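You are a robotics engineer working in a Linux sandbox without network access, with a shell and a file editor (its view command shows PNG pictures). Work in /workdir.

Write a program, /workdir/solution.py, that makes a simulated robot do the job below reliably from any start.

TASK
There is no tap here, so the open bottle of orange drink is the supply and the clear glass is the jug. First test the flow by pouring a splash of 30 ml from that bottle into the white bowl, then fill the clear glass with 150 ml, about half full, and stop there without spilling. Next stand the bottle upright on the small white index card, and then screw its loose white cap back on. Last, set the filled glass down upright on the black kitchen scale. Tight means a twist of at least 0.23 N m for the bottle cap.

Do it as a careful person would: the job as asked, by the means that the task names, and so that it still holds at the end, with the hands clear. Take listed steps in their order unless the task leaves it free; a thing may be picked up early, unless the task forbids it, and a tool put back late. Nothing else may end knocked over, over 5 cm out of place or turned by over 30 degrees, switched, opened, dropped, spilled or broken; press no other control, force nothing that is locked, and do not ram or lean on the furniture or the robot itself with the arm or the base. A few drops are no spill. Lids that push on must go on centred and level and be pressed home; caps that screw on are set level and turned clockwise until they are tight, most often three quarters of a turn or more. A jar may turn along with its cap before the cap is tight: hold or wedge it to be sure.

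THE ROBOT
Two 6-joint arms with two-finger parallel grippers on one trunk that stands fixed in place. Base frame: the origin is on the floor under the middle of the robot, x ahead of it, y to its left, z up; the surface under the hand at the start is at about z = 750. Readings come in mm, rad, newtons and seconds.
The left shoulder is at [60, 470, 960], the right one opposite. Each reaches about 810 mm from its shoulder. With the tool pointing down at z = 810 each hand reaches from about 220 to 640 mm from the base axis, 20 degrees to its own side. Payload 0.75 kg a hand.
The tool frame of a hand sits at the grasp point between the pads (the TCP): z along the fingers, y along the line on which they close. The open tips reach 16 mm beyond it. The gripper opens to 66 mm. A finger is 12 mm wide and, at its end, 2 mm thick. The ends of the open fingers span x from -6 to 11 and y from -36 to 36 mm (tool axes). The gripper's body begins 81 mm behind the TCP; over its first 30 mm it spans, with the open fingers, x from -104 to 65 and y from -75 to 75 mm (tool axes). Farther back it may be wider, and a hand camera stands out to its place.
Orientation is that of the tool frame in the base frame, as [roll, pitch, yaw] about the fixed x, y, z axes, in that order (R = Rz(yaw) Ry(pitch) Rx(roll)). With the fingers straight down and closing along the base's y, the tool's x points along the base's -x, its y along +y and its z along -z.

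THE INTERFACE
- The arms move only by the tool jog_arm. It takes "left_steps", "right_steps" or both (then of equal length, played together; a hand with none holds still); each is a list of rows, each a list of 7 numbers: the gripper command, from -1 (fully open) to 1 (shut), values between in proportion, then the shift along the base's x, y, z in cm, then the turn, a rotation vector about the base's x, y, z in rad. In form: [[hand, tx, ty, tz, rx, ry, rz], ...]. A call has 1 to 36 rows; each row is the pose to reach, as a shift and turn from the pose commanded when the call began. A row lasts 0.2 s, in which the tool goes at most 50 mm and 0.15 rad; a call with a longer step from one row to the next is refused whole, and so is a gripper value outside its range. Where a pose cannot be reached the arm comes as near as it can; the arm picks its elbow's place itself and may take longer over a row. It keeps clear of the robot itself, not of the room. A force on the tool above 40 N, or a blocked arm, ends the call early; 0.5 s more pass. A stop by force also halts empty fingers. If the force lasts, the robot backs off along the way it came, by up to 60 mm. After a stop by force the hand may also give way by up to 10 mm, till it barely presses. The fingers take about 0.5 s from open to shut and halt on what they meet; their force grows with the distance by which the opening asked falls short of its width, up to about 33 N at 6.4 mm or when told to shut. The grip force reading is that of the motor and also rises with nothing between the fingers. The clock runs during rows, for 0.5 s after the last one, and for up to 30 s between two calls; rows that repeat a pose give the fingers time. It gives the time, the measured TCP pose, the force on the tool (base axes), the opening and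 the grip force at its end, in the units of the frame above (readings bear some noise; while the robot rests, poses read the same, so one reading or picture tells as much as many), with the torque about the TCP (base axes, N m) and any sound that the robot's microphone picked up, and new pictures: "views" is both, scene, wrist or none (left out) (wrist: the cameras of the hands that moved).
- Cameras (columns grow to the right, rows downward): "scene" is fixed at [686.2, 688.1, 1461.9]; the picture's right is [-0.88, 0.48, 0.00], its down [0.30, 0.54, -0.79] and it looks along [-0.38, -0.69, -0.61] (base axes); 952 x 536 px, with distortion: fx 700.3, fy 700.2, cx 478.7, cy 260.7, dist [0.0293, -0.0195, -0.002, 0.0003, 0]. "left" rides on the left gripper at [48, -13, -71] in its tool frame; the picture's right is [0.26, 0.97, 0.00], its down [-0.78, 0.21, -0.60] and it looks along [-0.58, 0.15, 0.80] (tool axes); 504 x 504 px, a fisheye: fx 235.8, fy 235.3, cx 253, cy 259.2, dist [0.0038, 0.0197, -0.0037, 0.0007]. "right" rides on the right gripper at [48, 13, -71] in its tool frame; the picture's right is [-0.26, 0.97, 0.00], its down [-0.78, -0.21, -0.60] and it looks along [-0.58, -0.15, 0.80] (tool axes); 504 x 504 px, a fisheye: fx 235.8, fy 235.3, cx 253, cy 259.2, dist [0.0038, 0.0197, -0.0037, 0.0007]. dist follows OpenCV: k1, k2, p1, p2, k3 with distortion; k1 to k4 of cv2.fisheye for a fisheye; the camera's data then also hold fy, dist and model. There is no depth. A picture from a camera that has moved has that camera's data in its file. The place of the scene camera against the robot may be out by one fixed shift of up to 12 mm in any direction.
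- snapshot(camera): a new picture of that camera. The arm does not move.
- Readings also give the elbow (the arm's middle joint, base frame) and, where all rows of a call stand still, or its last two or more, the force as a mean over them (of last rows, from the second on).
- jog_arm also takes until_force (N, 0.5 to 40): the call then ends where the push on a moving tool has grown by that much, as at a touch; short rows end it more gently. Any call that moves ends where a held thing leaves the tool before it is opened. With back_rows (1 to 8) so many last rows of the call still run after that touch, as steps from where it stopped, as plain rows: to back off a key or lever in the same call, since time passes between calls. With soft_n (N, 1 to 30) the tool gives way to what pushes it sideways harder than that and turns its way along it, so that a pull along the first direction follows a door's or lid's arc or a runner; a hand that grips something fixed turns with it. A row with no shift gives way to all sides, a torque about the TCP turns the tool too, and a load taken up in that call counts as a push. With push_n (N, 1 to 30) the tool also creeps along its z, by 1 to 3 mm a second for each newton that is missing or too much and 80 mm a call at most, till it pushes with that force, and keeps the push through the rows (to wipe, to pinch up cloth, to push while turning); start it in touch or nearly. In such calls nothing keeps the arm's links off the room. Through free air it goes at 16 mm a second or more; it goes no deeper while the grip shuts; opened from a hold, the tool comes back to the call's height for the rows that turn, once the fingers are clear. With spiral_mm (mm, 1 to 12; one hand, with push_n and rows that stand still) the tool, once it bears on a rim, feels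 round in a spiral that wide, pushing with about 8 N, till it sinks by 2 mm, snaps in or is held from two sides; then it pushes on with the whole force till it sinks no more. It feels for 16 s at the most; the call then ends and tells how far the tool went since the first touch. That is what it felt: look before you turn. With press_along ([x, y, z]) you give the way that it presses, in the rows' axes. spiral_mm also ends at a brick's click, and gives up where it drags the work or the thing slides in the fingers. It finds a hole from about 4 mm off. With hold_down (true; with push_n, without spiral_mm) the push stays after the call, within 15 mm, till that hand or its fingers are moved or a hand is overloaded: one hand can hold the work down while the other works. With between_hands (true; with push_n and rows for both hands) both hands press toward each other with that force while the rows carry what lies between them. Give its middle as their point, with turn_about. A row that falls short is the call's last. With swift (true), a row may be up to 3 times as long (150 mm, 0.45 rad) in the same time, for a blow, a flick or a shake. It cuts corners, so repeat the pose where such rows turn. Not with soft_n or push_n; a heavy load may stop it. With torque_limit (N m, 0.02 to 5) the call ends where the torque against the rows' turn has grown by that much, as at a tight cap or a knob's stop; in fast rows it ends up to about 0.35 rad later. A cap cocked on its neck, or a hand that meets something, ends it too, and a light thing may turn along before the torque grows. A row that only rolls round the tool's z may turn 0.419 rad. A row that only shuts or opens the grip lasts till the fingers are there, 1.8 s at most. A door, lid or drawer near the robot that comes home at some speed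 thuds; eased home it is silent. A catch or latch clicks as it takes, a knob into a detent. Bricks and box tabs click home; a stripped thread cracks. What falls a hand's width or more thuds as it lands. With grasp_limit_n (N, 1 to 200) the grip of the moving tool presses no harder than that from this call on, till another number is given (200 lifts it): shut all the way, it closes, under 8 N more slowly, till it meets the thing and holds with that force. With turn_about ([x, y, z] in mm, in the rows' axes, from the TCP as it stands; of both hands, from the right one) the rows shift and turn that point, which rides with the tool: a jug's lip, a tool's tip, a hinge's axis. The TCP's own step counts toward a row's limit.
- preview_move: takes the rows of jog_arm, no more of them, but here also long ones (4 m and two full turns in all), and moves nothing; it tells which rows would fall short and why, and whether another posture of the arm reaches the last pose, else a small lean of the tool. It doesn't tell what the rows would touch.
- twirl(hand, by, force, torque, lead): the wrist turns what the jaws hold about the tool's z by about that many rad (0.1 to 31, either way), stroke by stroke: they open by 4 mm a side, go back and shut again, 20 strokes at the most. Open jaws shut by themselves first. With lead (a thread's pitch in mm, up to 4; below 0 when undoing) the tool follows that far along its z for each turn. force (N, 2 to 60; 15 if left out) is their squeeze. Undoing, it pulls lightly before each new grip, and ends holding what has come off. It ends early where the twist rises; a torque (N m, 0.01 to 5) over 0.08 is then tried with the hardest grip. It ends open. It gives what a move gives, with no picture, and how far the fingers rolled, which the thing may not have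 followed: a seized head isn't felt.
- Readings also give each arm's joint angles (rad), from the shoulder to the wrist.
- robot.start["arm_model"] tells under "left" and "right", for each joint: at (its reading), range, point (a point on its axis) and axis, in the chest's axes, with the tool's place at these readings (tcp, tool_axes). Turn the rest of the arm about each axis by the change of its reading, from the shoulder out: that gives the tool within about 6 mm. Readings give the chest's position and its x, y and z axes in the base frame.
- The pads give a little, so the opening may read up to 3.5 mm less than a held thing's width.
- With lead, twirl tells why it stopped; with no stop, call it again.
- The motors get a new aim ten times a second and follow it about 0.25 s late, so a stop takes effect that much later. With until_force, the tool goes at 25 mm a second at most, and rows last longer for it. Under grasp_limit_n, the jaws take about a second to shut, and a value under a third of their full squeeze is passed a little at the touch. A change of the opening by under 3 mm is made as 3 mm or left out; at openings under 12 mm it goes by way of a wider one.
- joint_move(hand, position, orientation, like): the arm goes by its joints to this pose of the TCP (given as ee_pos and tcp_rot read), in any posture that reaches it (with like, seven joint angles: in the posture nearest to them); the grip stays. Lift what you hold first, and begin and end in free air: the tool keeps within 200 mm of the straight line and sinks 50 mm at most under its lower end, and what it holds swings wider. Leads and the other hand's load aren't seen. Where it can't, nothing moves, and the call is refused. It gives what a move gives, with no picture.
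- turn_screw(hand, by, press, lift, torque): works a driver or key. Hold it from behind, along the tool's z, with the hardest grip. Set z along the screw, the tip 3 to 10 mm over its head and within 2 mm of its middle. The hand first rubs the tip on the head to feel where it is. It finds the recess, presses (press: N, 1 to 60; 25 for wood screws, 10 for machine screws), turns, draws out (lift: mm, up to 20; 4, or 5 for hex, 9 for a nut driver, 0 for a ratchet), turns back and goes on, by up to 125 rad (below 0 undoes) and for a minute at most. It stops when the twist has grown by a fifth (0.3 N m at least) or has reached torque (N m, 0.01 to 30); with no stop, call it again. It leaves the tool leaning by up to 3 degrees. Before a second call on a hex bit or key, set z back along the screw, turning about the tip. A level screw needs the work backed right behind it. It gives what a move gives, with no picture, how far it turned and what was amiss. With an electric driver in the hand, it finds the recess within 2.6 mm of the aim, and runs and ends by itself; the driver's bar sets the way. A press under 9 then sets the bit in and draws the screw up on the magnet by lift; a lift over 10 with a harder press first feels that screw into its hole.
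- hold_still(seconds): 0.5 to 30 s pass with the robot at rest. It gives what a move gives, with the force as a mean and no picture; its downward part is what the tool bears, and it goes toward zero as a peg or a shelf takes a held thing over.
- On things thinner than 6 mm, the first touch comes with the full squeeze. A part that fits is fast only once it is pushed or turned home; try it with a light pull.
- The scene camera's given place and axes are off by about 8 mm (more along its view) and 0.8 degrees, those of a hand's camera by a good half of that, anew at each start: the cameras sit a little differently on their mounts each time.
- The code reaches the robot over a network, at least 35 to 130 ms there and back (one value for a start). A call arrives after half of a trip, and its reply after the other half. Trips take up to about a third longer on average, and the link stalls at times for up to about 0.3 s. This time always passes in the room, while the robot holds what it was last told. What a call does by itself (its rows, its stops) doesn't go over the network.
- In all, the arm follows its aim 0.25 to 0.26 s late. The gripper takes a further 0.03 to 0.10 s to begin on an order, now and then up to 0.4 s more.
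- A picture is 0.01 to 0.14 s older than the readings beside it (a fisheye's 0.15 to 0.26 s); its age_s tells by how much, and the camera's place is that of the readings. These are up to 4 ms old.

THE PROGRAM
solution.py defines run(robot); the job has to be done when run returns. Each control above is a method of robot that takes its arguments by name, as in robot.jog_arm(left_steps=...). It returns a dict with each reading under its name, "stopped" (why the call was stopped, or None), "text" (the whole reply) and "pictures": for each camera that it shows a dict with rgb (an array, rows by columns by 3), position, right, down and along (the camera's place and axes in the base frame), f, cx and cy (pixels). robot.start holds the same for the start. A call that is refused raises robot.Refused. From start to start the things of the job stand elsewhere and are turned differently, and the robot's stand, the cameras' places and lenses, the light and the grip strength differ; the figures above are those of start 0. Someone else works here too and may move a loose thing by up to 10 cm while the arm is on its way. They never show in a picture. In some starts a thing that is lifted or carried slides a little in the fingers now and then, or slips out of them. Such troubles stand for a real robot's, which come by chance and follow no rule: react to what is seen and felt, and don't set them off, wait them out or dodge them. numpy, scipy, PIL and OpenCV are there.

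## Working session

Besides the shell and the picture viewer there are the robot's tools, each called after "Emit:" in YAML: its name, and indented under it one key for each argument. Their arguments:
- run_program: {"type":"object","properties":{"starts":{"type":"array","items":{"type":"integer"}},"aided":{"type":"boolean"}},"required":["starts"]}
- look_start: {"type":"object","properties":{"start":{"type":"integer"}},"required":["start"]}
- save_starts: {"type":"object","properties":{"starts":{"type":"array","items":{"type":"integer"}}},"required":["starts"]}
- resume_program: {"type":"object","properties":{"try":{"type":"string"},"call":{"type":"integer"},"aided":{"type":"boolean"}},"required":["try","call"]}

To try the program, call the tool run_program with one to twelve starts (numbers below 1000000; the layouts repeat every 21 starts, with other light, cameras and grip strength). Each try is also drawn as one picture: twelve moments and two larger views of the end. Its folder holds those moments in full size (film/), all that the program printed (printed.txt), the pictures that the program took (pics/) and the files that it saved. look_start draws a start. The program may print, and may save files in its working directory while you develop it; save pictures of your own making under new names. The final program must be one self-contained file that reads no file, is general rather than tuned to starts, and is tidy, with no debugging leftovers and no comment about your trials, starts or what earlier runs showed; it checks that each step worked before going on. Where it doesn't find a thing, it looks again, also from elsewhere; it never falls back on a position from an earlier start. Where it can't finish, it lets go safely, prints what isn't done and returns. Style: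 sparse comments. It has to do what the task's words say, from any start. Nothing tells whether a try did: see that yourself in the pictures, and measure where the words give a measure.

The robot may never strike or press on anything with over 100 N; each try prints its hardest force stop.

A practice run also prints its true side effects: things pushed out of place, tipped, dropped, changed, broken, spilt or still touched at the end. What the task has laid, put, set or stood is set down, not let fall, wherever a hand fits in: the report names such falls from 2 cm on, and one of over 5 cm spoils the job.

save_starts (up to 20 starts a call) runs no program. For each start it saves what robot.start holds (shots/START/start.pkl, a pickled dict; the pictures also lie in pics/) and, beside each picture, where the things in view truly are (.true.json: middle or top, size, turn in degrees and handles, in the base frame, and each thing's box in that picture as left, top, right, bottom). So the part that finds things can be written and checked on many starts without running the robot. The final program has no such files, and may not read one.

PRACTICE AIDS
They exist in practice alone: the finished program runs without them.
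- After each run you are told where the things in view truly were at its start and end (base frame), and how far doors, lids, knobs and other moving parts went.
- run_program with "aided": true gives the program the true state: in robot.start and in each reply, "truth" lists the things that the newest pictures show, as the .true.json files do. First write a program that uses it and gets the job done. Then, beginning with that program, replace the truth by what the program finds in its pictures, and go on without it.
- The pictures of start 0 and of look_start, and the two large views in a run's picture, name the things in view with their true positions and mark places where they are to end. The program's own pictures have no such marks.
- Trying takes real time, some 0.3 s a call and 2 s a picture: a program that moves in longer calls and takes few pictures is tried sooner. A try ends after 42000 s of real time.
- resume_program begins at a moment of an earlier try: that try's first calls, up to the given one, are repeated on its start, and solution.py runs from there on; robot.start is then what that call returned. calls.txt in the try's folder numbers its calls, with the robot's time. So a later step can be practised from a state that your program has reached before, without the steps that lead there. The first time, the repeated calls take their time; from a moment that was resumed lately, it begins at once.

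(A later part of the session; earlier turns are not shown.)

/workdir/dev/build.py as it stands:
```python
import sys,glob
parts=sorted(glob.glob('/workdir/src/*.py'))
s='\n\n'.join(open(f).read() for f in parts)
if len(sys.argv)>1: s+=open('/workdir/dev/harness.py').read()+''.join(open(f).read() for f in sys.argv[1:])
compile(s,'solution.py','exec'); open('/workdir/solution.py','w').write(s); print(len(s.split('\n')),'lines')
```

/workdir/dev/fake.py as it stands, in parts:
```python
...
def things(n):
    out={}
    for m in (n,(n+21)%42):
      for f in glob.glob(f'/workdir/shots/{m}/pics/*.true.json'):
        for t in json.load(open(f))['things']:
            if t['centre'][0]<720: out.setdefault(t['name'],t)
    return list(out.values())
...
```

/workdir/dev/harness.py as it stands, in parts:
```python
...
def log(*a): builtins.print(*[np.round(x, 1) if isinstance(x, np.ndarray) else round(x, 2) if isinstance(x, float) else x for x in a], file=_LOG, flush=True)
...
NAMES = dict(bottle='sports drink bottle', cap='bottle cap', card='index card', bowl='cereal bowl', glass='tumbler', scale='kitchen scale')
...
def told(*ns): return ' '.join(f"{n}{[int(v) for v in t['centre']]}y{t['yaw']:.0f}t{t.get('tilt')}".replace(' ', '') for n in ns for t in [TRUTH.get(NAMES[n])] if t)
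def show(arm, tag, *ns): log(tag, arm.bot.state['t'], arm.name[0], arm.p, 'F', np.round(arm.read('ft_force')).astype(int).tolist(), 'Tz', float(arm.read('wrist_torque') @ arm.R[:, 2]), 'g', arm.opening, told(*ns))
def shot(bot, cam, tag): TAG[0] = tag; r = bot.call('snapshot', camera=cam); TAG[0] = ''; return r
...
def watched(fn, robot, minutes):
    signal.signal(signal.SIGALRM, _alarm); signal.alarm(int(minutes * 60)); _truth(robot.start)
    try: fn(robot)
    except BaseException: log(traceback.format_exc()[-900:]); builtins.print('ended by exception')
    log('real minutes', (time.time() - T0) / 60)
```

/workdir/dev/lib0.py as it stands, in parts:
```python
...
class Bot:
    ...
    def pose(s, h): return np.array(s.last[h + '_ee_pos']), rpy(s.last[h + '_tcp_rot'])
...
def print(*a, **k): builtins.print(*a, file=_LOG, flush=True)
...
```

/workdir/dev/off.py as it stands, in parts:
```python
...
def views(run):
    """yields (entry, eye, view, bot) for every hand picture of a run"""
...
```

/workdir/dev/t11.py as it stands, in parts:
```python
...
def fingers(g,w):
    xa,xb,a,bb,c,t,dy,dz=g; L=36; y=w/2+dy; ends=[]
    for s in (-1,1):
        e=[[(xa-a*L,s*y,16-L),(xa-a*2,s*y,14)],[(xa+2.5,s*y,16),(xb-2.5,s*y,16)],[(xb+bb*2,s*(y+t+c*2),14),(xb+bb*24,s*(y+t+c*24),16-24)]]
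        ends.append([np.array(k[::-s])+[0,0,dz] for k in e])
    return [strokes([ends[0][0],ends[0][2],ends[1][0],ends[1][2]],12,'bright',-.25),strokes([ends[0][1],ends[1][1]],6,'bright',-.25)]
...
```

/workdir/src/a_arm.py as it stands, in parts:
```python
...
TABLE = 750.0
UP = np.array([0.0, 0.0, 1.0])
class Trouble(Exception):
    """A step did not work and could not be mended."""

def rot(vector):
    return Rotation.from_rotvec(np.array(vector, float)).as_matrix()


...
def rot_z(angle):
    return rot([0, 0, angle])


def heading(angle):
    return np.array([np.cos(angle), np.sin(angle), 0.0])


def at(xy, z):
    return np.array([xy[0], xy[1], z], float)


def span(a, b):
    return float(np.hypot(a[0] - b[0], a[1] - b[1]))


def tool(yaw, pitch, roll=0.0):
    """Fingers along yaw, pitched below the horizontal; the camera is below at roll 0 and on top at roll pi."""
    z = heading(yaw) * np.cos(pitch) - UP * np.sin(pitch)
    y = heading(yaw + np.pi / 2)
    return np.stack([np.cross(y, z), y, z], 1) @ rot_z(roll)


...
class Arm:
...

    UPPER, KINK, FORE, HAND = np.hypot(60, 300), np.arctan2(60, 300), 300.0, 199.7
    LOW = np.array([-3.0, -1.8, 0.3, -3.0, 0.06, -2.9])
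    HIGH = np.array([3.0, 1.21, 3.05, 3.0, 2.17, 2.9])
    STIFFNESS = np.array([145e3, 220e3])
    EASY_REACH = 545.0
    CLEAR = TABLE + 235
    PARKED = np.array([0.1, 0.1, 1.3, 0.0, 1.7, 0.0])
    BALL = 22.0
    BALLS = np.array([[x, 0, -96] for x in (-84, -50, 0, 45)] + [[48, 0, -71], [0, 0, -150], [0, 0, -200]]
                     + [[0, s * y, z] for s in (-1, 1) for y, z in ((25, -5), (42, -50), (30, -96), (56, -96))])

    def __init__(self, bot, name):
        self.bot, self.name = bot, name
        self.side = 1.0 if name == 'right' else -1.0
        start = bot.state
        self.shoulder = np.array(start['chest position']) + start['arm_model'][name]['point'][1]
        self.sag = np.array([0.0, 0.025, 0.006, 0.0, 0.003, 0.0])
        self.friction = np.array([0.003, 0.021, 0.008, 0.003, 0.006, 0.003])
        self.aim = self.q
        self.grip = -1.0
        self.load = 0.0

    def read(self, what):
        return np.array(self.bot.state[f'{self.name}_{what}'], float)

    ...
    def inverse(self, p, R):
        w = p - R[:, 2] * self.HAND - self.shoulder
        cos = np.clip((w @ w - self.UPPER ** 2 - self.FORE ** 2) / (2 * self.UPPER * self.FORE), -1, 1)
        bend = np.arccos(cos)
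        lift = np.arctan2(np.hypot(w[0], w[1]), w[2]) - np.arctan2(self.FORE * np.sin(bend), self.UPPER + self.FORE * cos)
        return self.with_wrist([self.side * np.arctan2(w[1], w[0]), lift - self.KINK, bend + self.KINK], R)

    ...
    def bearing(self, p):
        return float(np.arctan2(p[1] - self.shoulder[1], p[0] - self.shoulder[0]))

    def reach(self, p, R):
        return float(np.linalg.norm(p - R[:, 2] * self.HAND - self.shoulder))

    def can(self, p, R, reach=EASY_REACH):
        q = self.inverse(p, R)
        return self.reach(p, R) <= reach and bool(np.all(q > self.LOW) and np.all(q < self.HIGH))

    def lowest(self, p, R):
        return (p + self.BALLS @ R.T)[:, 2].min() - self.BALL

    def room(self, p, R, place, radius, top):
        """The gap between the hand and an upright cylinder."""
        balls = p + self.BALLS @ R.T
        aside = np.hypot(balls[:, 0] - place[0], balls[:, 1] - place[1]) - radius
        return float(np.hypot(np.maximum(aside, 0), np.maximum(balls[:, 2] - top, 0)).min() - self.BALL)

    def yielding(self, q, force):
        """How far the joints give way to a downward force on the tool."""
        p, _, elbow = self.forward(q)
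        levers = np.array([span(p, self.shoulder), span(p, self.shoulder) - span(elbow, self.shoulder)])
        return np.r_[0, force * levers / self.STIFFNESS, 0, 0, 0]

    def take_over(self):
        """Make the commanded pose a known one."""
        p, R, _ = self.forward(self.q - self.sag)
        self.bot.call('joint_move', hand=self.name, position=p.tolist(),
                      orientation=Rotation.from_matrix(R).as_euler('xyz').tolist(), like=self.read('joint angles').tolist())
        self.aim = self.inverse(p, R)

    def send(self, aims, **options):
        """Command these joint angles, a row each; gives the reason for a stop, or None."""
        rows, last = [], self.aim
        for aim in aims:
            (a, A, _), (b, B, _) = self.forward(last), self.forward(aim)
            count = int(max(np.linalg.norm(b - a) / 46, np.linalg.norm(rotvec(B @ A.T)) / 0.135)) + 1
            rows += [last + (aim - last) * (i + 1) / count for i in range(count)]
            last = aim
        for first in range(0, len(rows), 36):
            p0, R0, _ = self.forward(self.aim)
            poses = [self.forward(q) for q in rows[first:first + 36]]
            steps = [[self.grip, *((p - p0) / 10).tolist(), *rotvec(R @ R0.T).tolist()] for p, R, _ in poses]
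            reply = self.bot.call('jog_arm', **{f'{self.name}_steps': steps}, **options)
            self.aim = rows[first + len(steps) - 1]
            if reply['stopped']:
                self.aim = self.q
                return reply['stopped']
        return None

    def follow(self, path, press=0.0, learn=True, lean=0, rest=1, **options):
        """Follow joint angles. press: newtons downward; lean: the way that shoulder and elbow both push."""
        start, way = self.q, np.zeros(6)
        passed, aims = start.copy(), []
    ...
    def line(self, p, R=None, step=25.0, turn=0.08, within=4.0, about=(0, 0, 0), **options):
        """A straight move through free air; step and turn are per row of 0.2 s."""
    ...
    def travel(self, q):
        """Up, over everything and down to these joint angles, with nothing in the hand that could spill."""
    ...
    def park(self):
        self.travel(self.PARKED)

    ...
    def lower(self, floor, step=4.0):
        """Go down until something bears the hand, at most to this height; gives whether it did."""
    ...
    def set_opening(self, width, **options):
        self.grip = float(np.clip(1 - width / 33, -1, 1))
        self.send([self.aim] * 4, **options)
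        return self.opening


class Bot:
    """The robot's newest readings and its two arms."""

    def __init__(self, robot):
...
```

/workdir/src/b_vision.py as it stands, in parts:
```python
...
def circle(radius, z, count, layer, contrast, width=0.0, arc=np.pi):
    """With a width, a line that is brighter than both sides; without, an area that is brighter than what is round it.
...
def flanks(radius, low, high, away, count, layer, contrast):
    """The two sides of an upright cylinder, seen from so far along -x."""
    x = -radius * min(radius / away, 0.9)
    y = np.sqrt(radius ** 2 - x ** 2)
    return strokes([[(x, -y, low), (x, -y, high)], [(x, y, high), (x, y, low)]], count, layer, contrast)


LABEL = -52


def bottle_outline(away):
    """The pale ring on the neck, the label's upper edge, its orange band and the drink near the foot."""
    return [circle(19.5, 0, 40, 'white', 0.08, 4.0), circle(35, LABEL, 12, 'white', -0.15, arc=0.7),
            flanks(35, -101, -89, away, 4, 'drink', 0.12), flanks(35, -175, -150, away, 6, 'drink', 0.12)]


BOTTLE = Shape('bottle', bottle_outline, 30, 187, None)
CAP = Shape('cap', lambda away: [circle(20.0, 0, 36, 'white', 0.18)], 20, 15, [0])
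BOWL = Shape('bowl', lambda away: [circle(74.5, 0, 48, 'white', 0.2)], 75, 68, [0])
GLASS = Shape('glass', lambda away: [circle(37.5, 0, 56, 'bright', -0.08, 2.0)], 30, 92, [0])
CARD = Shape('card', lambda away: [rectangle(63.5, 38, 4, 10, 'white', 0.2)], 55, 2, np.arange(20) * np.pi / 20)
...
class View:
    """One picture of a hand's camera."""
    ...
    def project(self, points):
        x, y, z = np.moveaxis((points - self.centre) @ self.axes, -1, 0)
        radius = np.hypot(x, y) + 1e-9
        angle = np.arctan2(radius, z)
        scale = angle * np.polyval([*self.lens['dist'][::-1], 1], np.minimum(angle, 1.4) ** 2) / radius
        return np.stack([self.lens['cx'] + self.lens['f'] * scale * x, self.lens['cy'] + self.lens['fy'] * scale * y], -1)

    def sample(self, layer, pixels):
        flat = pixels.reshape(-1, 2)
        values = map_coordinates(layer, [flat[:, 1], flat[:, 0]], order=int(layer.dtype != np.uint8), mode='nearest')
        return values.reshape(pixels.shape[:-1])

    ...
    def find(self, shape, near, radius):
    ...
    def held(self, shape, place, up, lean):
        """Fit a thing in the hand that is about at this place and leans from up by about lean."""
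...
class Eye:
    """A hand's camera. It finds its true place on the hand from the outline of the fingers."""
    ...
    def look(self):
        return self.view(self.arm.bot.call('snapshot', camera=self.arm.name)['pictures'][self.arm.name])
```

```bash
cd /workdir && python3 - <<'E'
s=open('src/b_vision.py').read()
s=s.replace("LABEL = -52\n\n\n","").replace("circle(35, LABEL,","circle(35, -48.5,").replace("circle(19.5, 0, 40","circle(19.4, 0, 40").replace("flanks(35, -101, -89,","flanks(35, -99, -87,")
open('src/b_vision.py','w').write(s)
s=open('src/a_arm.py').read()
s=s.replace('''def rot(vector):''','''class Lost(Trouble):
    """A held thing has left the fingers."""


def rot(vector):''')
s=s.replace('''def heading(angle):''','''def tilt_to(up):
    return Rotation.align_vectors([up], [UP])[0].as_matrix()


def heading(angle):''')
s=s.replace("""        self.load = 0.0
""","""        self.load = 0.0
        self.held_width = None
""")
s=s.replace("""            if reply['stopped']:
                self.aim = self.q
                return reply['stopped']
        return None
""","""            if reply['stopped']:
                self.aim = self.q
            if self.held_width and self.opening < self.held_width - 10:
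                raise Lost(f'the {self.name} hand lost what it held')
            if reply['stopped']:
                return reply['stopped']
        return None
""")
s=s.replace('''    def yielding(self''','''    def room_to(self, p, R, other):
        """The gap between this hand and the other one as it stands."""
        mine, theirs = p + self.BALLS @ R.T, other.p + self.BALLS @ other.R.T
        return float((np.linalg.norm(mine[:, None] - theirs, axis=2) - self.RADII[:, None] - self.RADII).min())

    def yielding(self''')
s=s.replace("""    BALL = 22.0
    BALLS = np.array([[x, 0, -96] for x in (-84, -50, 0, 45)] + [[48, 0, -71], [0, 0, -150], [0, 0, -200]]
                     + [[0, s * y, z] for s in (-1, 1) for y, z in ((25, -5), (42, -50), (30, -96), (56, -96))])
""","""    BALLS = np.array([[x, 0, -96] for x in (-84, -50, 0, 45)] + [[48, 0, -71], [0, 0, -150], [0, 0, -200]]
                     + [[3, s * y, z] for y, z in ((30, -96), (56, -96), (44, -50), (38, -22), (34, 4)) for s in (-1, 1)])
    RADII = np.array([22.0] * 13 + [15.0] * 2 + [9.0] * 2)
""")
s=s.replace("return (p + self.BALLS @ R.T)[:, 2].min() - self.BALL","return ((p + self.BALLS @ R.T)[:, 2] - self.RADII).min()")
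s=s.replace("return float(np.hypot(np.maximum(aside, 0), np.maximum(balls[:, 2] - top, 0)).min() - self.BALL)","return float((np.hypot(np.maximum(aside, 0), np.maximum(balls[:, 2] - top, 0)) - self.RADII).min())")
s=s.replace('''        self.send([self.aim] * 4, **options)
        return self.opening
''','''        self.send([self.aim] * 4, **options)
        return self.opening

    def release(self, width=66.0):
        self.held_width, self.load = None, 0.0
        self.set_opening(width)
''')
open('src/a_arm.py','w').write(s)
s=open('dev/harness.py').read()
s=s.replace("    signal.signal(signal.SIGALRM, _alarm);","    pickle.dump({k: v for k, v in robot.start.items()}, open('start.pkl', 'wb'))\n    signal.signal(signal.SIGALRM, _alarm);")
open('dev/harness.py','w').write(s)
E
cat > src/c_job.py <<'E'
class Job:
    # Hand, its place, its yaw and pitch, and the spot on the table that it then overlooks.
    VIEWS = [('left', (400, 280, 1090), (-1.2, 1.5), (430, 230)), ('right', (360, -160, 1090), (0.8, 1.2), (440, -80)),
             ('left', (420, 170, 1090), (-1.2, 1.2), (430, 80)), ('right', (420, -240, 1090), (1.2, 1.3), (450, -170)),
             ('left', (310, 200, 1070), (-1.2, 1.35), (370, 110)), ('left', (480, 400, 1090), (-0.6, 1.5), (430, 380))]
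    SURE = {'bottle': 0.72, 'bowl': 0.75, 'glass': 0.75, 'cap': 0.85, 'card': 0.8, 'scale': 0.7}
    CARRY = TABLE + 310
    GRIP_Z = 2.0

    def __init__(self, robot):
        self.bot = Bot(robot)
        self.left, self.right = self.bot.left, self.bot.right
        self.eyes = {arm: Eye(arm) for arm in (self.left, self.right)}
        self.place, self.yaw = {}, {}

    def note(self, shape, seen):
        self.place[shape.name], self.yaw[shape.name] = seen.level, seen.yaw

    def survey(self, shapes, arms):
        """Look over the table from one place after another, until these things are found."""
        best, used = {}, set()
        known = self.place.get(shapes[0].name)
        for name, p, angles, spot in sorted(self.VIEWS, key=lambda view: 0 if known is None else span(view[3], known)):
            arm = getattr(self.bot, name)
            wanted = [shape for shape in shapes if best.get(shape.name, 0) < self.SURE[shape.name]]
            if wanted and arm in arms:
                arm.travel(arm.inverse(np.array(p, float), tool(*angles)))
                used.add(arm)
                view = self.eyes[arm].look()
                for shape in wanted:
                    seen = view.find(shape, spot, 260)
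                    if seen and seen.score > best.get(shape.name, self.SURE[shape.name] - 0.15):
                        best[shape.name] = seen.score
                        self.note(shape, seen)
        for arm in used - {arms[0]}:
            arm.park()
        for shape in shapes:
            if shape.name not in best:
                raise Trouble(f'the {shape.name} was not found')

    def sight(self, arm, shape, radius, view=None):
        """Look for a thing near its last known place."""
        seen = (view or self.eyes[arm].look()).find(shape, self.place[shape.name], radius)
        if not seen or seen.score < self.SURE[shape.name] - 0.2:
            return None
        self.note(shape, seen)
        return seen

    def approach(self, arm, shape, pose, stations):
        """Near a thing by way of stations (so far back, so far up), looking at each; gives the last sight of it.

        pose(place) gives the hand's offset from the thing and its orientation.
        """
        for _ in range(5):
            offset, R = pose(self.place[shape.name])
            up = UP
            for index, (back, rise) in enumerate(stations):
                expected = self.place[shape.name]
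                p = expected + offset - R[:, 2] * back + UP * rise
                if index:
                    arm.line(p, tilt_to(up) @ R, within=2.5)
                else:
                    arm.travel(arm.inverse(p, R))
                    start = arm.p
                seen = self.sight(arm, shape, 30 if index else 130)
                if not seen or span(seen.level, expected) > (22 if index else 45):
                    break
                up = seen.up + up * (index > 0)
                up /= np.linalg.norm(up)
            else:
                return seen.level + offset, tilt_to(up) @ R, up
            arm.line(start)
            if not seen:
                self.survey([shape], [arm])
        raise Trouble(f'the {shape.name} could not be approached')

    def room(self, arm, p, R, *others):
        """The gap between the hand and the nearest of these standing things."""
        sizes = {'bottle': [(36, 150), (20, 204)], 'glass': [(40, 92)], 'bowl': [(75, 68)]}
        return min(arm.room(p, R, self.place[name], radius, TABLE + top) for name in others for radius, top in sizes[name])

    def side_on(self, arm, place, turns=np.arange(0.6, -0.31, -0.05)):
        """A level hand, camera on top, with the fingertips round an upright axis."""
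        for turn in turns:
            R = tool(arm.bearing(place) - arm.side * turn, 0.06, np.pi)
            offset = -8 * R[:, 2] + UP * self.GRIP_Z
            if arm.can(place + offset, R) and arm.reach(place + offset - R[:, 2] * 100, R) > 230:
                return offset, R
        raise Trouble(f'the {arm.name} hand cannot reach the bottle')

    def from_above(self, arm, p, *others):
        """The steepest orientation that reaches this point, clear of the standing things."""
        def merit(angles):
            R = tool(arm.bearing(p) + angles[0], angles[1])
            if not (arm.can(p, R, 535) and arm.can(p - R[:, 2] * 110, R)):
                return -1e3
            gap = min(self.room(arm, p - R[:, 2] * back, R, *others) for back in (0, 55, 110))
            return min(gap, 35) + 8 * angles[1] - 5 * abs(angles[0])

        turn, pitch = max(((turn, pitch) for turn in np.arange(-1.2, 1.21, 0.15) for pitch in np.arange(np.pi / 2, 0.6, -0.1)), key=merit)
        return tool(arm.bearing(p) + turn, pitch)

    def take_bottle(self, arm, turns=np.arange(0.6, -0.31, -0.05)):
        """Take the bottle by its neck, with the fingers below the lip, and lift it clear of everything."""
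        for _ in range(3):
            p, R, up = self.approach(arm, BOTTLE, lambda place: self.side_on(arm, place, turns), [(100, 80), (45, 5), (0, 0)])
            if np.linalg.norm(p - arm.p) > 1.5:
                arm.line(p, R, within=1.5)
            self.origin = arm.p, arm.R
            if 31 < arm.set_opening(0) < 42:
                arm.held_width, arm.load = 35.0, 2.5
                self.ring, self.axis = np.array([-self.GRIP_Z, 0, 8]), arm.R.T @ up
                arm.line(at(arm.p, arm.p[2] + 30), step=8)
                arm.line(at(arm.p, self.CARRY), step=15)
                self.inspect_bottle(arm)
                return
            arm.release()
            arm.line(arm.p - arm.R[:, 2] * 60)
        raise Trouble('the bottle could not be gripped')

    def inspect_bottle(self, arm, view=None):
        """See how the bottle sits in the hand."""
        seen = (view or self.eyes[arm].look()).held(BOTTLE, arm.p + arm.R @ self.ring, arm.R @ self.axis, 0.08)
        if seen.score > 0.45:
            self.ring, self.axis = arm.R.T @ (seen.place - arm.p), arm.R.T @ seen.up
        return seen

    def set_down(self, arm, height):
        """Lower what is held from a little above this height of the hand until it stands, and let go."""
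        arm.line(at(arm.p, height + 16), step=12)
        if not arm.lower(height - 35):
            raise Trouble('nothing took the weight of the held thing')
        arm.release(arm.opening + 8)
        arm.set_opening(66)

    def put_bottle_back(self):
        arm, (p, R) = self.left, self.origin
        arm.line(at(p, self.CARRY), R, step=18)
        self.set_down(arm, p[2])
        arm.line(arm.p - arm.R[:, 2] * 60 + UP * 25)
        if not self.sight(arm, BOTTLE, 40):
            self.survey([BOTTLE], [arm])
        arm.park()

    def spot_on_card(self):
        """The card's middle, or so far along the card that the left hand can reach the bottle to hold it."""
        card, along = self.place['card'], heading(self.yaw['card'])
        spots = [card + along * shift for shift in sorted(np.arange(-24, 25, 2), key=abs)]
        return min(spots, key=lambda spot: max(span(spot, self.left.shoulder), 795))

    def stand_bottle(self):
        arm = self.right
        self.take_bottle(arm, np.arange(0.3, -0.31, -0.05))
        for index, (back, height) in enumerate([(110, 90), (80, 45), (80, 45), (80, 45)]):
            spot = self.spot_on_card()
            R = self.side_on(arm, at(spot, TABLE + 187), np.arange(0.3, -0.31, -0.05))[1]
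            R = tilt_to(R @ self.axis).T @ R
            aside = -arm.side * 0 - R[:, 1] * back
            arm.line(at(spot + aside, self.CARRY) - R @ self.ring, R, step=18)
            view = self.eyes[arm].look()
            self.inspect_bottle(arm, view)
            seen = self.sight(arm, CARD, 130, view)
            if seen and index and span(self.spot_on_card(), spot) < 20:
                break
        else:
            raise Trouble('the card was not found')
        R = tilt_to(seen.up) @ tilt_to(R @ self.axis).T @ R
        p = at(self.spot_on_card(), seen.level[2] + 186) - tilt_to(seen.up).T @ R @ self.ring
        arm.line(at(p, self.CARRY), R, step=15)
        self.set_down(arm, p[2])
        self.place['bottle'] = at(self.spot_on_card(), TABLE + 187)
        arm.line(arm.p - arm.R[:, 2] * 70 + UP * 50)
        if not self.sight(arm, BOTTLE, 40):
            raise Trouble('the bottle does not stand on the card')
E
cat > dev/log.py <<'E'

def _wrap(cls, name):
    f = getattr(cls, name)
    def g(self, *a, **k):
        old = TAG[0]; TAG[0] = name
        try: return f(self, *a, **k)
        finally: TAG[0] = old
    setattr(cls, name, g)
for _n in ('survey', 'take_bottle', 'put_bottle_back', 'stand_bottle', 'take_cap', 'hold_bottle', 'seat_cap', 'tighten_cap', 'take_glass', 'weigh_glass', 'pour', 'aim_pour'):
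    if hasattr(Job, _n): _wrap(Job, _n)
_find = View.find
def _lfind(self, shape, near, radius):
    s = _find(self, shape, near, radius)
    log('  find', TAG[0], shape.name, *(['none'] if s is None else [s.score, s.level, 'up', np.degrees(s.up[:2]), 'd', span(s.level, near)]))
    return s
View.find = _lfind
_held = View.held
def _lheld(self, shape, place, up, lean):
    s = _held(self, shape, place, up, lean); R = self.R
    log('  held', TAG[0], shape.name, s.score, 'at', R.T @ (s.place - self.tcp), 'axis', np.degrees(R.T @ s.up))
    return s
View.held = _lheld
_view = Eye.view
def _lview(self, picture):
    v = _view(self, picture); v.R = self.arm.R; return v
Eye.view = _lview
for _n in ('set_opening', 'lower', 'stretch'):
    def _mk(name, f):
        def g(self, *a, **k):
            r = f(self, *a, **k); show(self, f'{name}{[round(float(x)) for x in a if np.ndim(x) == 0]} {r if name == "lower" else ""}', 'bottle', 'cap', 'glass'); return r
        return g
    setattr(Arm, _n, _mk(_n, getattr(Arm, _n)))
E
cat > dev/f2.py <<'E'
def go(robot):
    j = Job(robot); L, Rr = j.left, j.right
    Job.GRIP_Z = [0., 2., 4.][int(abs(L.p[0] * 10)) % 3]; log('GRIP_Z', Job.GRIP_Z)
    L.take_over(); Rr.take_over()
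    j.survey([BOTTLE, BOWL, GLASS], [L, Rr]); log(told(*NAMES))
    j.take_bottle(L); shot(j.bot, 'scene', 's'); show(L, 'lifted', 'bottle')
    j.put_bottle_back(); show(L, 'back', 'bottle')
    j.survey([CARD, CAP], [Rr, L])
    j.stand_bottle(); shot(j.bot, 'scene', 's'); show(Rr, 'stood', 'bottle', 'card'); log('spot', j.spot_on_card() - j.place['card'])
    Rr.park()
def run(robot): watched(go, robot, 20)
E
python3 dev/build.py dev/log.py dev/f2.py
```

```text
855 lines
```

```bash
cd /workdir && cat > dev/t21.py <<'E'
exec(open('/workdir/dev/off.py').read())
for e,eye,v,b in views('014_start2'):
    if e['tag']=='LT3': break
eyes={'left':eye}
for e2,eye2,v2,b2 in views('014_start2'):
    if e2['tag']=='RT2': break
arm=b2.right; b2.state['right_grip_width']=35.
v=eye2.view(v2.lens); p,R=arm.p,arm.R
ring=p+R@[-2,0,8]
a=np.linspace(0,6.3,30); c=np.c_[np.cos(a),np.sin(a),0*a]
hull=cv2.convexHull(v.project(np.vstack([ring+c*r+UP*z for r,z in ((22,0),(18,17),(36,-44),(36,-187))])).astype(np.int32)); cv2.fillPoly(v.clear,[hull],0)
f=R[:,2].copy(); f[2]=0; l=np.cross(UP,f)
pts=CARD.outline(0)[0].points
for h in (230,310):
  print('ring height',h,'rows ahead, cols left')
  print('    ',np.arange(-240,241,40))
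  for ahead in (-60,-30,0,40,80,120,160,200):
    row=[]
    for left in range(-240,241,40):
        row.append(int(100*np.mean([v.sample(v.clear,v.project(ring-UP*h+f*ahead+l*left+pts@rot_z(y).T)).mean() for y in (0,.8,1.6,2.4)])))
    print('%4d'%ahead,np.array(row))
cv2.imwrite('view/m.jpg',v.clear*255)
E
python3 dev/t21.py
```

```text
ring height 230 rows ahead, cols left
     [-240 -200 -160 -120  -80  -40    0   40   80  120  160  200  240]
 -60 [ 0  0  0 11 29 31 50 61 65 48 32  5  0]
 -30 [ 0  0  0 10 28 30 65 70 75 61 37  6  0]
   0 [ 0  0  0 10 18 24 53 54 58 51 38  8  0]
  40 [ 0  0  0  6  7 10 21 33 45 33 30 10  0]
  80 [ 0  0  0  0  3  4  2 10 34 23 21 13  0]
 120 [ 0  0  0  0  0  0  0  0 18 13 11 10  0]
 160 [0 0 0 0 0 0 0 0 6 6 5 5 0]
 200 [0 0 0 0 0 0 0 0 0 2 3 0 0]
ring height 310 rows ahead, cols left
     [-240 -200 -160 -120  -80  -40    0   40   80  120  160  200  240]
 -60 [ 0  0  0 18 36 47 65 72 83 80 53 36  8]
 -30 [ 0  0  0 23 40 50 71 73 84 94 62 39 10]
   0 [ 0  0  0 22 28 40 60 57 67 85 63 40 11]
  40 [ 0  0  0 15 15 22 33 35 50 64 57 41 13]
  80 [ 0  0  0  6  7  9  3 11 35 51 41 42 13]
 120 [ 0  0  0  2  2  4  0  0 13 39 28 28 15]
 160 [ 0  0  0  0  0  0  0  0  0 22 20 16 16]
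 200 [ 0  0  0  0  0  0  0  0  0  7 12  8 11]
```

```bash
cd /workdir && python3 - <<'E'
s=open('src/c_job.py').read()
s=s.replace("""        for index, (back, height) in enumerate([(110, 90), (80, 45), (80, 45), (80, 45)]):""","""        for index, aside in enumerate([(0, 80, 20), (0, 70, 10), (0, 130, 0), (0, 20, 40)]):""")
s=s.replace("""            aside = -arm.side * 0 - R[:, 1] * back
            arm.line(at(spot + aside, self.CARRY) - R @ self.ring, R, step=18)""","""            arm.line(at(spot + R @ aside, self.CARRY) - R @ self.ring, R, step=18)""")
open('src/c_job.py','w').write(s)
E
python3 dev/build.py dev/log.py dev/f2.py
```

```text
854 lines
```

Emit:
run_program:
  starts: [1,3,4,7,9,12]
  aided: true

```text
start 1: the program ran to its end; ended at 36 s after 19 calls; force stops 2, the hardest at 40 N; side effects: orange drink is still touched; orange drink does not stay where it was left; picture: runs/015_start1/film.png
truly, at the start (base frame, mm): sports drink bottle middle [504.0, -92.0, 852.0], turned 81.0 degrees; cereal bowl middle [391.0, 302.0, 784.0], turned -125.0 degrees; tumbler middle [512.0, 10.0, 796.0], turned -7.0 degrees; index card middle [480.0, -200.0, 751.0], turned -90.0 degrees; kitchen scale middle [332.0, 57.0, 759.0], turned -7.0 degrees; bottle cap middle [380.0, -140.0, 757.0], turned -90.0 degrees; kitchen scale tare button middle [377.0, -35.0, 769.0], slid to -0.0 (shut 0.0, open 2.0)
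truly, at the end (base frame, mm): sports drink bottle middle [508.0, -91.0, 864.0], turned 81.0 degrees; cereal bowl middle [391.0, 302.0, 784.0], turned -125.0 degrees; tumbler middle [512.0, 10.0, 796.0], turned -7.0 degrees; index card middle [480.0, -200.0, 751.0], turned -90.0 degrees; kitchen scale middle [332.0, 57.0, 759.0], turned -7.0 degrees; kitchen scale tare button middle [377.0, -35.0, 769.0], slid to -0.0 (shut 0.0, open 2.0); bottle cap middle [380.0, -140.0, 757.0], turned -90.0 degrees; right sunglasses arm middle [711.0, -94.0, 773.0], turned to 0.0 degrees (shut 0.0, open 90.0); left sunglasses arm middle [696.0, 26.0, 773.0], turned to -0.0 degrees (shut 0.0, open 82.0); beaded sleeve middle [675.0, -251.0, 758.0], turned 130.0 degrees; lighter middle [679.0, -247.0, 758.0], turned 130.0 degrees; paracord middle [603.0, -315.0, 753.0]; paracord middle [580.0, 153.0, 753.0]; sunglasses middle [770.0, -24.0, 771.0], turned -82.0 degrees; bottle cap middle [833.0, -167.0, 950.0], turned -110.0 degrees; shaker lid middle [656.0, 198.0, 831.0], turned -70.0 degrees
truly, parts that move: kitchen scale tare button slides from 0 (shut) to 2 (open) mm: -0 at the start, -0 to -0 on the way, -0 at the end; pepper dial turns from 0 (shut) to 90 (open) degrees: 90 at the start, 90 to 90 on the way, 90 at the end; salt dial turns from 0 (shut) to 90 (open) degrees: 0 at the start, 0 to 0 on the way, 0 at the end; left sunglasses arm turns from 0 (shut) to 82 (open) degrees: -0 at the start, -0 to -0 on the way, -0 at the end; right sunglasses arm turns from 0 (shut) to 90 (open) degrees: 0 at the start, 0 to 0 on the way, 0 at the end
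ended by exception

start 3: the program ran to its end; ended at 92 s after 53 calls; force stops 0; side effects: none; picture: runs/015_start3/film.png
truly, at the start (base frame, mm): sports drink bottle middle [539.0, 12.0, 852.0], turned -9.0 degrees; cereal bowl middle [369.0, 358.0, 784.0], turned 36.0 degrees; tumbler middle [536.0, 209.0, 796.0], turned -169.0 degrees; index card middle [527.0, -141.0, 751.0], turned 92.0 degrees; kitchen scale middle [365.0, 120.0, 759.0], turned -90.0 degrees; kitchen scale tare button middle [279.0, 65.0, 769.0], slid to -0.0 (shut 0.0, open 2.0); cord lock middle [635.0, -569.0, 756.0], turned -75.0 degrees; bottle cap middle [430.0, -40.0, 757.0], turned -90.0 degrees
truly, at the end (base frame, mm): sports drink bottle middle [539.0, 13.0, 852.0], turned -11.0 degrees; cereal bowl middle [369.0, 358.0, 784.0], turned 36.0 degrees; tumbler middle [536.0, 209.0, 796.0], turned -169.0 degrees; index card middle [527.0, -141.0, 751.0], turned 92.0 degrees; kitchen scale middle [365.0, 120.0, 759.0], turned -90.0 degrees; bottle cap middle [430.0, -40.0, 757.0], turned -90.0 degrees; right sunglasses arm middle [761.0, 6.0, 773.0], turned to 0.0 degrees (shut 0.0, open 90.0); left sunglasses arm middle [746.0, 126.0, 773.0], turned to -0.0 degrees (shut 0.0, open 82.0); beaded sleeve middle [725.0, -151.0, 758.0], turned 130.0 degrees; kitchen scale tare button middle [279.0, 65.0, 769.0], slid to -0.0 (shut 0.0, open 2.0); lighter middle [729.0, -147.0, 758.0], turned 130.0 degrees; paracord middle [653.0, -215.0, 753.0]; paracord middle [630.0, 253.0, 753.0]; bottle cap middle [883.0, -67.0, 950.0], turned -110.0 degrees; sunglasses middle [820.0, 76.0, 771.0], turned -82.0 degrees; shaker lid middle [677.0, 335.0,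 831.0], turned -52.0 degrees
truly, parts that move: kitchen scale tare button slides from 0 (shut) to 2 (open) mm: -0 at the start, -0 to -0 on the way, -0 at the end; pepper dial turns from 0 (shut) to 90 (open) degrees: 90 at the start, 90 to 90 on the way, 90 at the end; salt dial turns from 0 (shut) to 90 (open) degrees: 0 at the start, 0 to 0 on the way, 0 at the end; right sunglasses arm turns from 0 (shut) to 90 (open) degrees: 0 at the start, 0 to 0 on the way, 0 at the end; left sunglasses arm turns from 0 (shut) to 82 (open) degrees: -0 at the start, -0 to -0 on the way, -0 at the end
ended by exception

start 4: the program ran to its end; ended at 32 s after 19 calls; force stops 2, the hardest at 40 N; side effects: orange drink is still touched; orange drink does not stay where it was left; picture: runs/015_start4/film.png
truly, at the start (base frame, mm): sports drink bottle middle [561.0, -68.0, 852.0], turned 3.0 degrees; cereal bowl middle [474.0, 212.0, 784.0], turned -2.0 degrees; tumbler middle [552.0, 79.0, 796.0], turned -87.0 degrees; index card middle [545.0, -216.0, 751.0], turned 94.0 degrees; kitchen scale middle [365.0, 20.0, 759.0], turned -90.0 degrees; kitchen scale tare button middle [279.0, -35.0, 769.0], slid to -0.0 (shut 0.0, open 2.0); bottle cap middle [430.0, -140.0, 757.0], turned -90.0 degrees
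truly, at the end (base frame, mm): sports drink bottle middle [562.0, -71.0, 858.0], turned 4.0 degrees; cereal bowl middle [474.0, 212.0, 784.0], turned -2.0 degrees; tumbler middle [552.0, 79.0, 796.0], turned -87.0 degrees; index card middle [545.0, -216.0, 751.0], turned 94.0 degrees; kitchen scale middle [365.0, 20.0, 759.0], turned -90.0 degrees; bottle cap middle [430.0, -140.0, 757.0], turned -90.0 degrees; right sunglasses arm middle [761.0, -94.0, 773.0], turned to 0.0 degrees (shut 0.0, open 90.0); left sunglasses arm middle [746.0, 27.0, 773.0], turned to -0.0 degrees (shut 0.0, open 82.0); paracord middle [630.0, 153.0, 753.0]; beaded sleeve middle [725.0, -251.0, 758.0], turned 130.0 degrees; lighter middle [729.0, -247.0, 758.0], turned 130.0 degrees; spark wheel middle [755.0, -222.0, 758.0], turned to 0.0 degrees (shut 0.0, open 360.0); sunglasses middle [820.0, -24.0, 771.0], turned -82.0 degrees; kitchen scale tare button middle [279.0, -35.0, 769.0], slid to -0.0 (shut 0.0, open 2.0); shaker lid middle [706.0, 198.0, 831.0], turned -70.0 degrees; salt dial middle [707.0, 198.0, 830.0], turned to 0.0 degrees (shut 0.0, open 90.0)
truly, parts that move: kitchen scale tare button slides from 0 (shut) to 2 (open) mm: -0 at the start, -0 to -0 on the way, -0 at the end; pepper dial turns from 0 (shut) to 90 (open) degrees: 90 at the start, 90 to 90 on the way, 90 at the end; salt dial turns from 0 (shut) to 90 (open) degrees: 0 at the start, 0 to 0 on the way, 0 at the end; left sunglasses arm turns from 0 (shut) to 82 (open) degrees: -0 at the start, -0 to -0 on the way, -0 at the end; right sunglasses arm turns from 0 (shut) to 90 (open) degrees: 0 at the start, 0 to 0 on the way, 0 at the end; spark wheel turns from 0 (shut) to 360 (open) degrees: 0 at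 the start, 0 to 0 on the way, 0 at the end
ended by exception

start 7: the program ran to its end; ended at 97 s after 55 calls; force stops 1, the hardest at 40 N; side effects: orange drink is still touched; picture: runs/015_start7/film.png
truly, at the start (base frame, mm): sports drink bottle middle [543.0, 34.0, 852.0], turned 25.0 degrees; cereal bowl middle [447.0, 344.0, 784.0], turned -22.0 degrees; tumbler middle [543.0, 183.0, 796.0], turned 89.0 degrees; index card middle [532.0, -135.0, 751.0], turned 3.0 degrees; kitchen scale middle [345.0, 102.0, 759.0], turned 84.0 degrees; kitchen scale tare button middle [436.0, 147.0, 769.0], slid to -0.0 (shut 0.0, open 2.0); black plunger middle [624.0, -571.0, 756.0], slid to -0.0 (shut 0.0, open 4.0); cord lock middle [635.0, -569.0, 756.0], turned -75.0 degrees; bottle cap middle [430.0, -40.0, 757.0], turned -90.0 degrees
truly, at the end (base frame, mm): sports drink bottle middle [543.0, 37.0, 853.0], turned 33.0 degrees; cereal bowl middle [447.0, 344.0, 784.0], turned -22.0 degrees; tumbler middle [543.0, 183.0, 796.0], turned 89.0 degrees; index card middle [532.0, -135.0, 751.0], turned 3.0 degrees; kitchen scale middle [345.0, 102.0, 759.0], turned 84.0 degrees; bottle cap middle [430.0, -40.0, 757.0], turned -90.0 degrees; kitchen scale tare button middle [436.0, 147.0, 769.0], slid to -0.0 (shut 0.0, open 2.0); right sunglasses arm middle [761.0, 6.0, 773.0], turned to 0.0 degrees (shut 0.0, open 90.0); left sunglasses arm middle [746.0, 127.0, 773.0], turned to -0.0 degrees (shut 0.0, open 82.0); paracord middle [630.0, 253.0, 753.0]; beaded sleeve middle [725.0, -151.0, 758.0], turned 130.0 degrees; lighter middle [729.0, -147.0, 758.0], turned 130.0 degrees; spark wheel middle [755.0, -122.0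, 758.0], turned to 0.0 degrees (shut 0.0, open 360.0); shaker lid middle [706.0, 298.0, 831.0], turned -70.0 degrees; salt dial middle [707.0, 298.0, 830.0], turned to 0.0 degrees (shut 0.0, open 90.0); sunglasses middle [820.0, 76.0, 771.0], turned -82.0 degrees
truly, parts that move: kitchen scale tare button slides from 0 (shut) to 2 (open) mm: -0 at the start, -0 to -0 on the way, -0 at the end; black plunger slides from 0 (shut) to 4 (open) mm: -0 at the start, -0 to -0 on the way, -0 at the end; pepper dial turns from 0 (shut) to 90 (open) degrees: 90 at the start, 90 to 90 on the way, 90 at the end; salt dial turns from 0 (shut) to 90 (open) degrees: 0 at the start, 0 to 0 on the way, 0 at the end; left sunglasses arm turns from 0 (shut) to 82 (open) degrees: -0 at the start, -0 to -0 on the way, -0 at the end; right sunglasses arm turns from 0 (shut) to 90 (open) degrees: 0 at the start, 0 to 0 on the way, 0 at the end; spark wheel turns from 0 (shut) to 360 (open) degrees: 0 at the start, 0 to 0 on the way, 0 at the end
ended by exception

start 9: the program ran to its end; ended at 43 s after 26 calls; force stops 2, the hardest at 40 N; side effects: orange drink is still touched; picture: runs/015_start9/film.png
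truly, at the start (base frame, mm): sports drink bottle middle [560.0, -40.0, 852.0], turned -90.0 degrees; cereal bowl middle [528.0, 340.0, 784.0], turned 87.0 degrees; tumbler middle [532.0, 61.0, 796.0], turned 6.0 degrees; index card middle [547.0, -183.0, 751.0], turned 100.0 degrees; kitchen scale middle [350.0, 84.0, 759.0], turned 160.0 degrees; kitchen scale tare button middle [328.0, 184.0, 769.0], slid to -0.0 (shut 0.0, open 2.0); bottle cap middle [430.0, -90.0, 757.0], turned -90.0 degrees
truly, at the end (base frame, mm): sports drink bottle middle [560.0, -40.0, 858.0], turned -91.0 degrees; cereal bowl middle [528.0, 340.0, 784.0], turned 87.0 degrees; tumbler middle [532.0, 61.0, 796.0], turned 6.0 degrees; index card middle [547.0, -183.0, 751.0], turned 100.0 degrees; kitchen scale middle [350.0, 84.0, 759.0], turned 160.0 degrees; bottle cap middle [430.0, -90.0, 757.0], turned -90.0 degrees; right sunglasses arm middle [761.0, -44.0, 773.0], turned to 0.0 degrees (shut 0.0, open 90.0); left sunglasses arm middle [746.0, 76.0, 773.0], turned to -0.0 degrees (shut 0.0, open 82.0); beaded sleeve middle [725.0, -201.0, 758.0], turned 130.0 degrees; paracord middle [653.0, -265.0, 753.0]; paracord middle [630.0, 203.0, 753.0]; sunglasses middle [820.0, 26.0, 771.0], turned -82.0 degrees; bottle cap middle [883.0, -117.0, 950.0], turned -110.0 degrees; shaker lid middle [706.0, 248.0, 831.0], turned -70.0 degrees; salt dial middle [707.0, 248.0, 830.0], turned to 0.0 degrees (shut 0.0, open 90.0); sports drink bottle middle [883.0, -117.0, 852.0], turned -110.0 degrees
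truly, parts that move: kitchen scale tare button slides from 0 (shut) to 2 (open) mm: -0 at the start, -0 to -0 on the way, -0 at the end; pepper dial turns from 0 (shut) to 90 (open) degrees: 90 at the start, 90 to 90 on the way, 90 at the end; salt dial turns from 0 (shut) to 90 (open) degrees: 0 at the start, 0 to 0 on the way, 0 at the end; right sunglasses arm turns from 0 (shut) to 90 (open) degrees: 0 at the start, 0 to 0 on the way, 0 at the end; left sunglasses arm turns from 0 (shut) to 82 (open) degrees: -0 at the start, -0 to -0 on the way, -0 at the end
ended by exception

start 12: the program ran to its end; ended at 92 s after 57 calls; force stops 0; side effects: orange drink is still touched; picture: runs/015_start12/film.png
truly, at the start (base frame, mm): sports drink bottle middle [481.0, -28.0, 852.0], turned -91.0 degrees; cereal bowl middle [338.0, 252.0, 784.0], turned 100.0 degrees; tumbler middle [490.0, 94.0, 796.0], turned 102.0 degrees; index card middle [476.0, -255.0, 751.0], turned -44.0 degrees; kitchen scale middle [337.0, 27.0, 759.0], turned 0.0 degrees; kitchen scale tare button middle [392.0, -59.0, 769.0], slid to -0.0 (shut 0.0, open 2.0); bottle cap middle [380.0, -140.0, 757.0], turned -90.0 degrees
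truly, at the end (base frame, mm): sports drink bottle middle [486.0, -33.0, 969.0], turned -94.0 degrees; cereal bowl middle [338.0, 252.0, 784.0], turned 100.0 degrees; tumbler middle [490.0, 94.0, 796.0], turned 102.0 degrees; index card middle [476.0, -255.0, 751.0], turned -44.0 degrees; kitchen scale middle [337.0, 27.0, 759.0], turned 0.0 degrees; kitchen scale tare button middle [392.0, -59.0, 769.0], slid to -0.0 (shut 0.0, open 2.0); bottle cap middle [380.0, -140.0, 757.0], turned -90.0 degrees; paracord offcut middle [516.0, 526.0, 752.0]; left sunglasses arm middle [696.0, 26.0, 773.0], turned to -0.0 degrees (shut 0.0, open 82.0); shaker lid middle [656.0, 198.0, 831.0], turned -70.0 degrees; salt dial middle [657.0, 198.0, 830.0], turned to 0.0 degrees (shut 0.0, open 90.0); right sunglasses arm middle [711.0, -94.0, 773.0], turned to 0.0 degrees (shut 0.0, open 90.0); paracord middle [580.0, 153.0, 753.0]; shaker lid middle [627.0, 235.0, 831.0], turned -52.0 degrees; pepper dial middle [626.0, 236.0, 830.0], turned to 90.0 degrees (shut 0.0, open 90.0); bottle cap middle [833.0, -167.0, 950.0], turned -110.0 degrees
truly, parts that move: kitchen scale tare button slides from 0 (shut) to 2 (open) mm: -0 at the start, -0 to -0 on the way, -0 at the end; pepper dial turns from 0 (shut) to 90 (open) degrees: 90 at the start, 90 to 90 on the way, 90 at the end; salt dial turns from 0 (shut) to 90 (open) degrees: 0 at the start, 0 to 0 on the way, 0 at the end; left sunglasses arm turns from 0 (shut) to 82 (open) degrees: -0 at the start, -0 to -0 on the way, -0 at the end; right sunglasses arm turns from 0 (shut) to 90 (open) degrees: 0 at the start, 0 to 0 on the way, 0 at the end
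ended by exception
```

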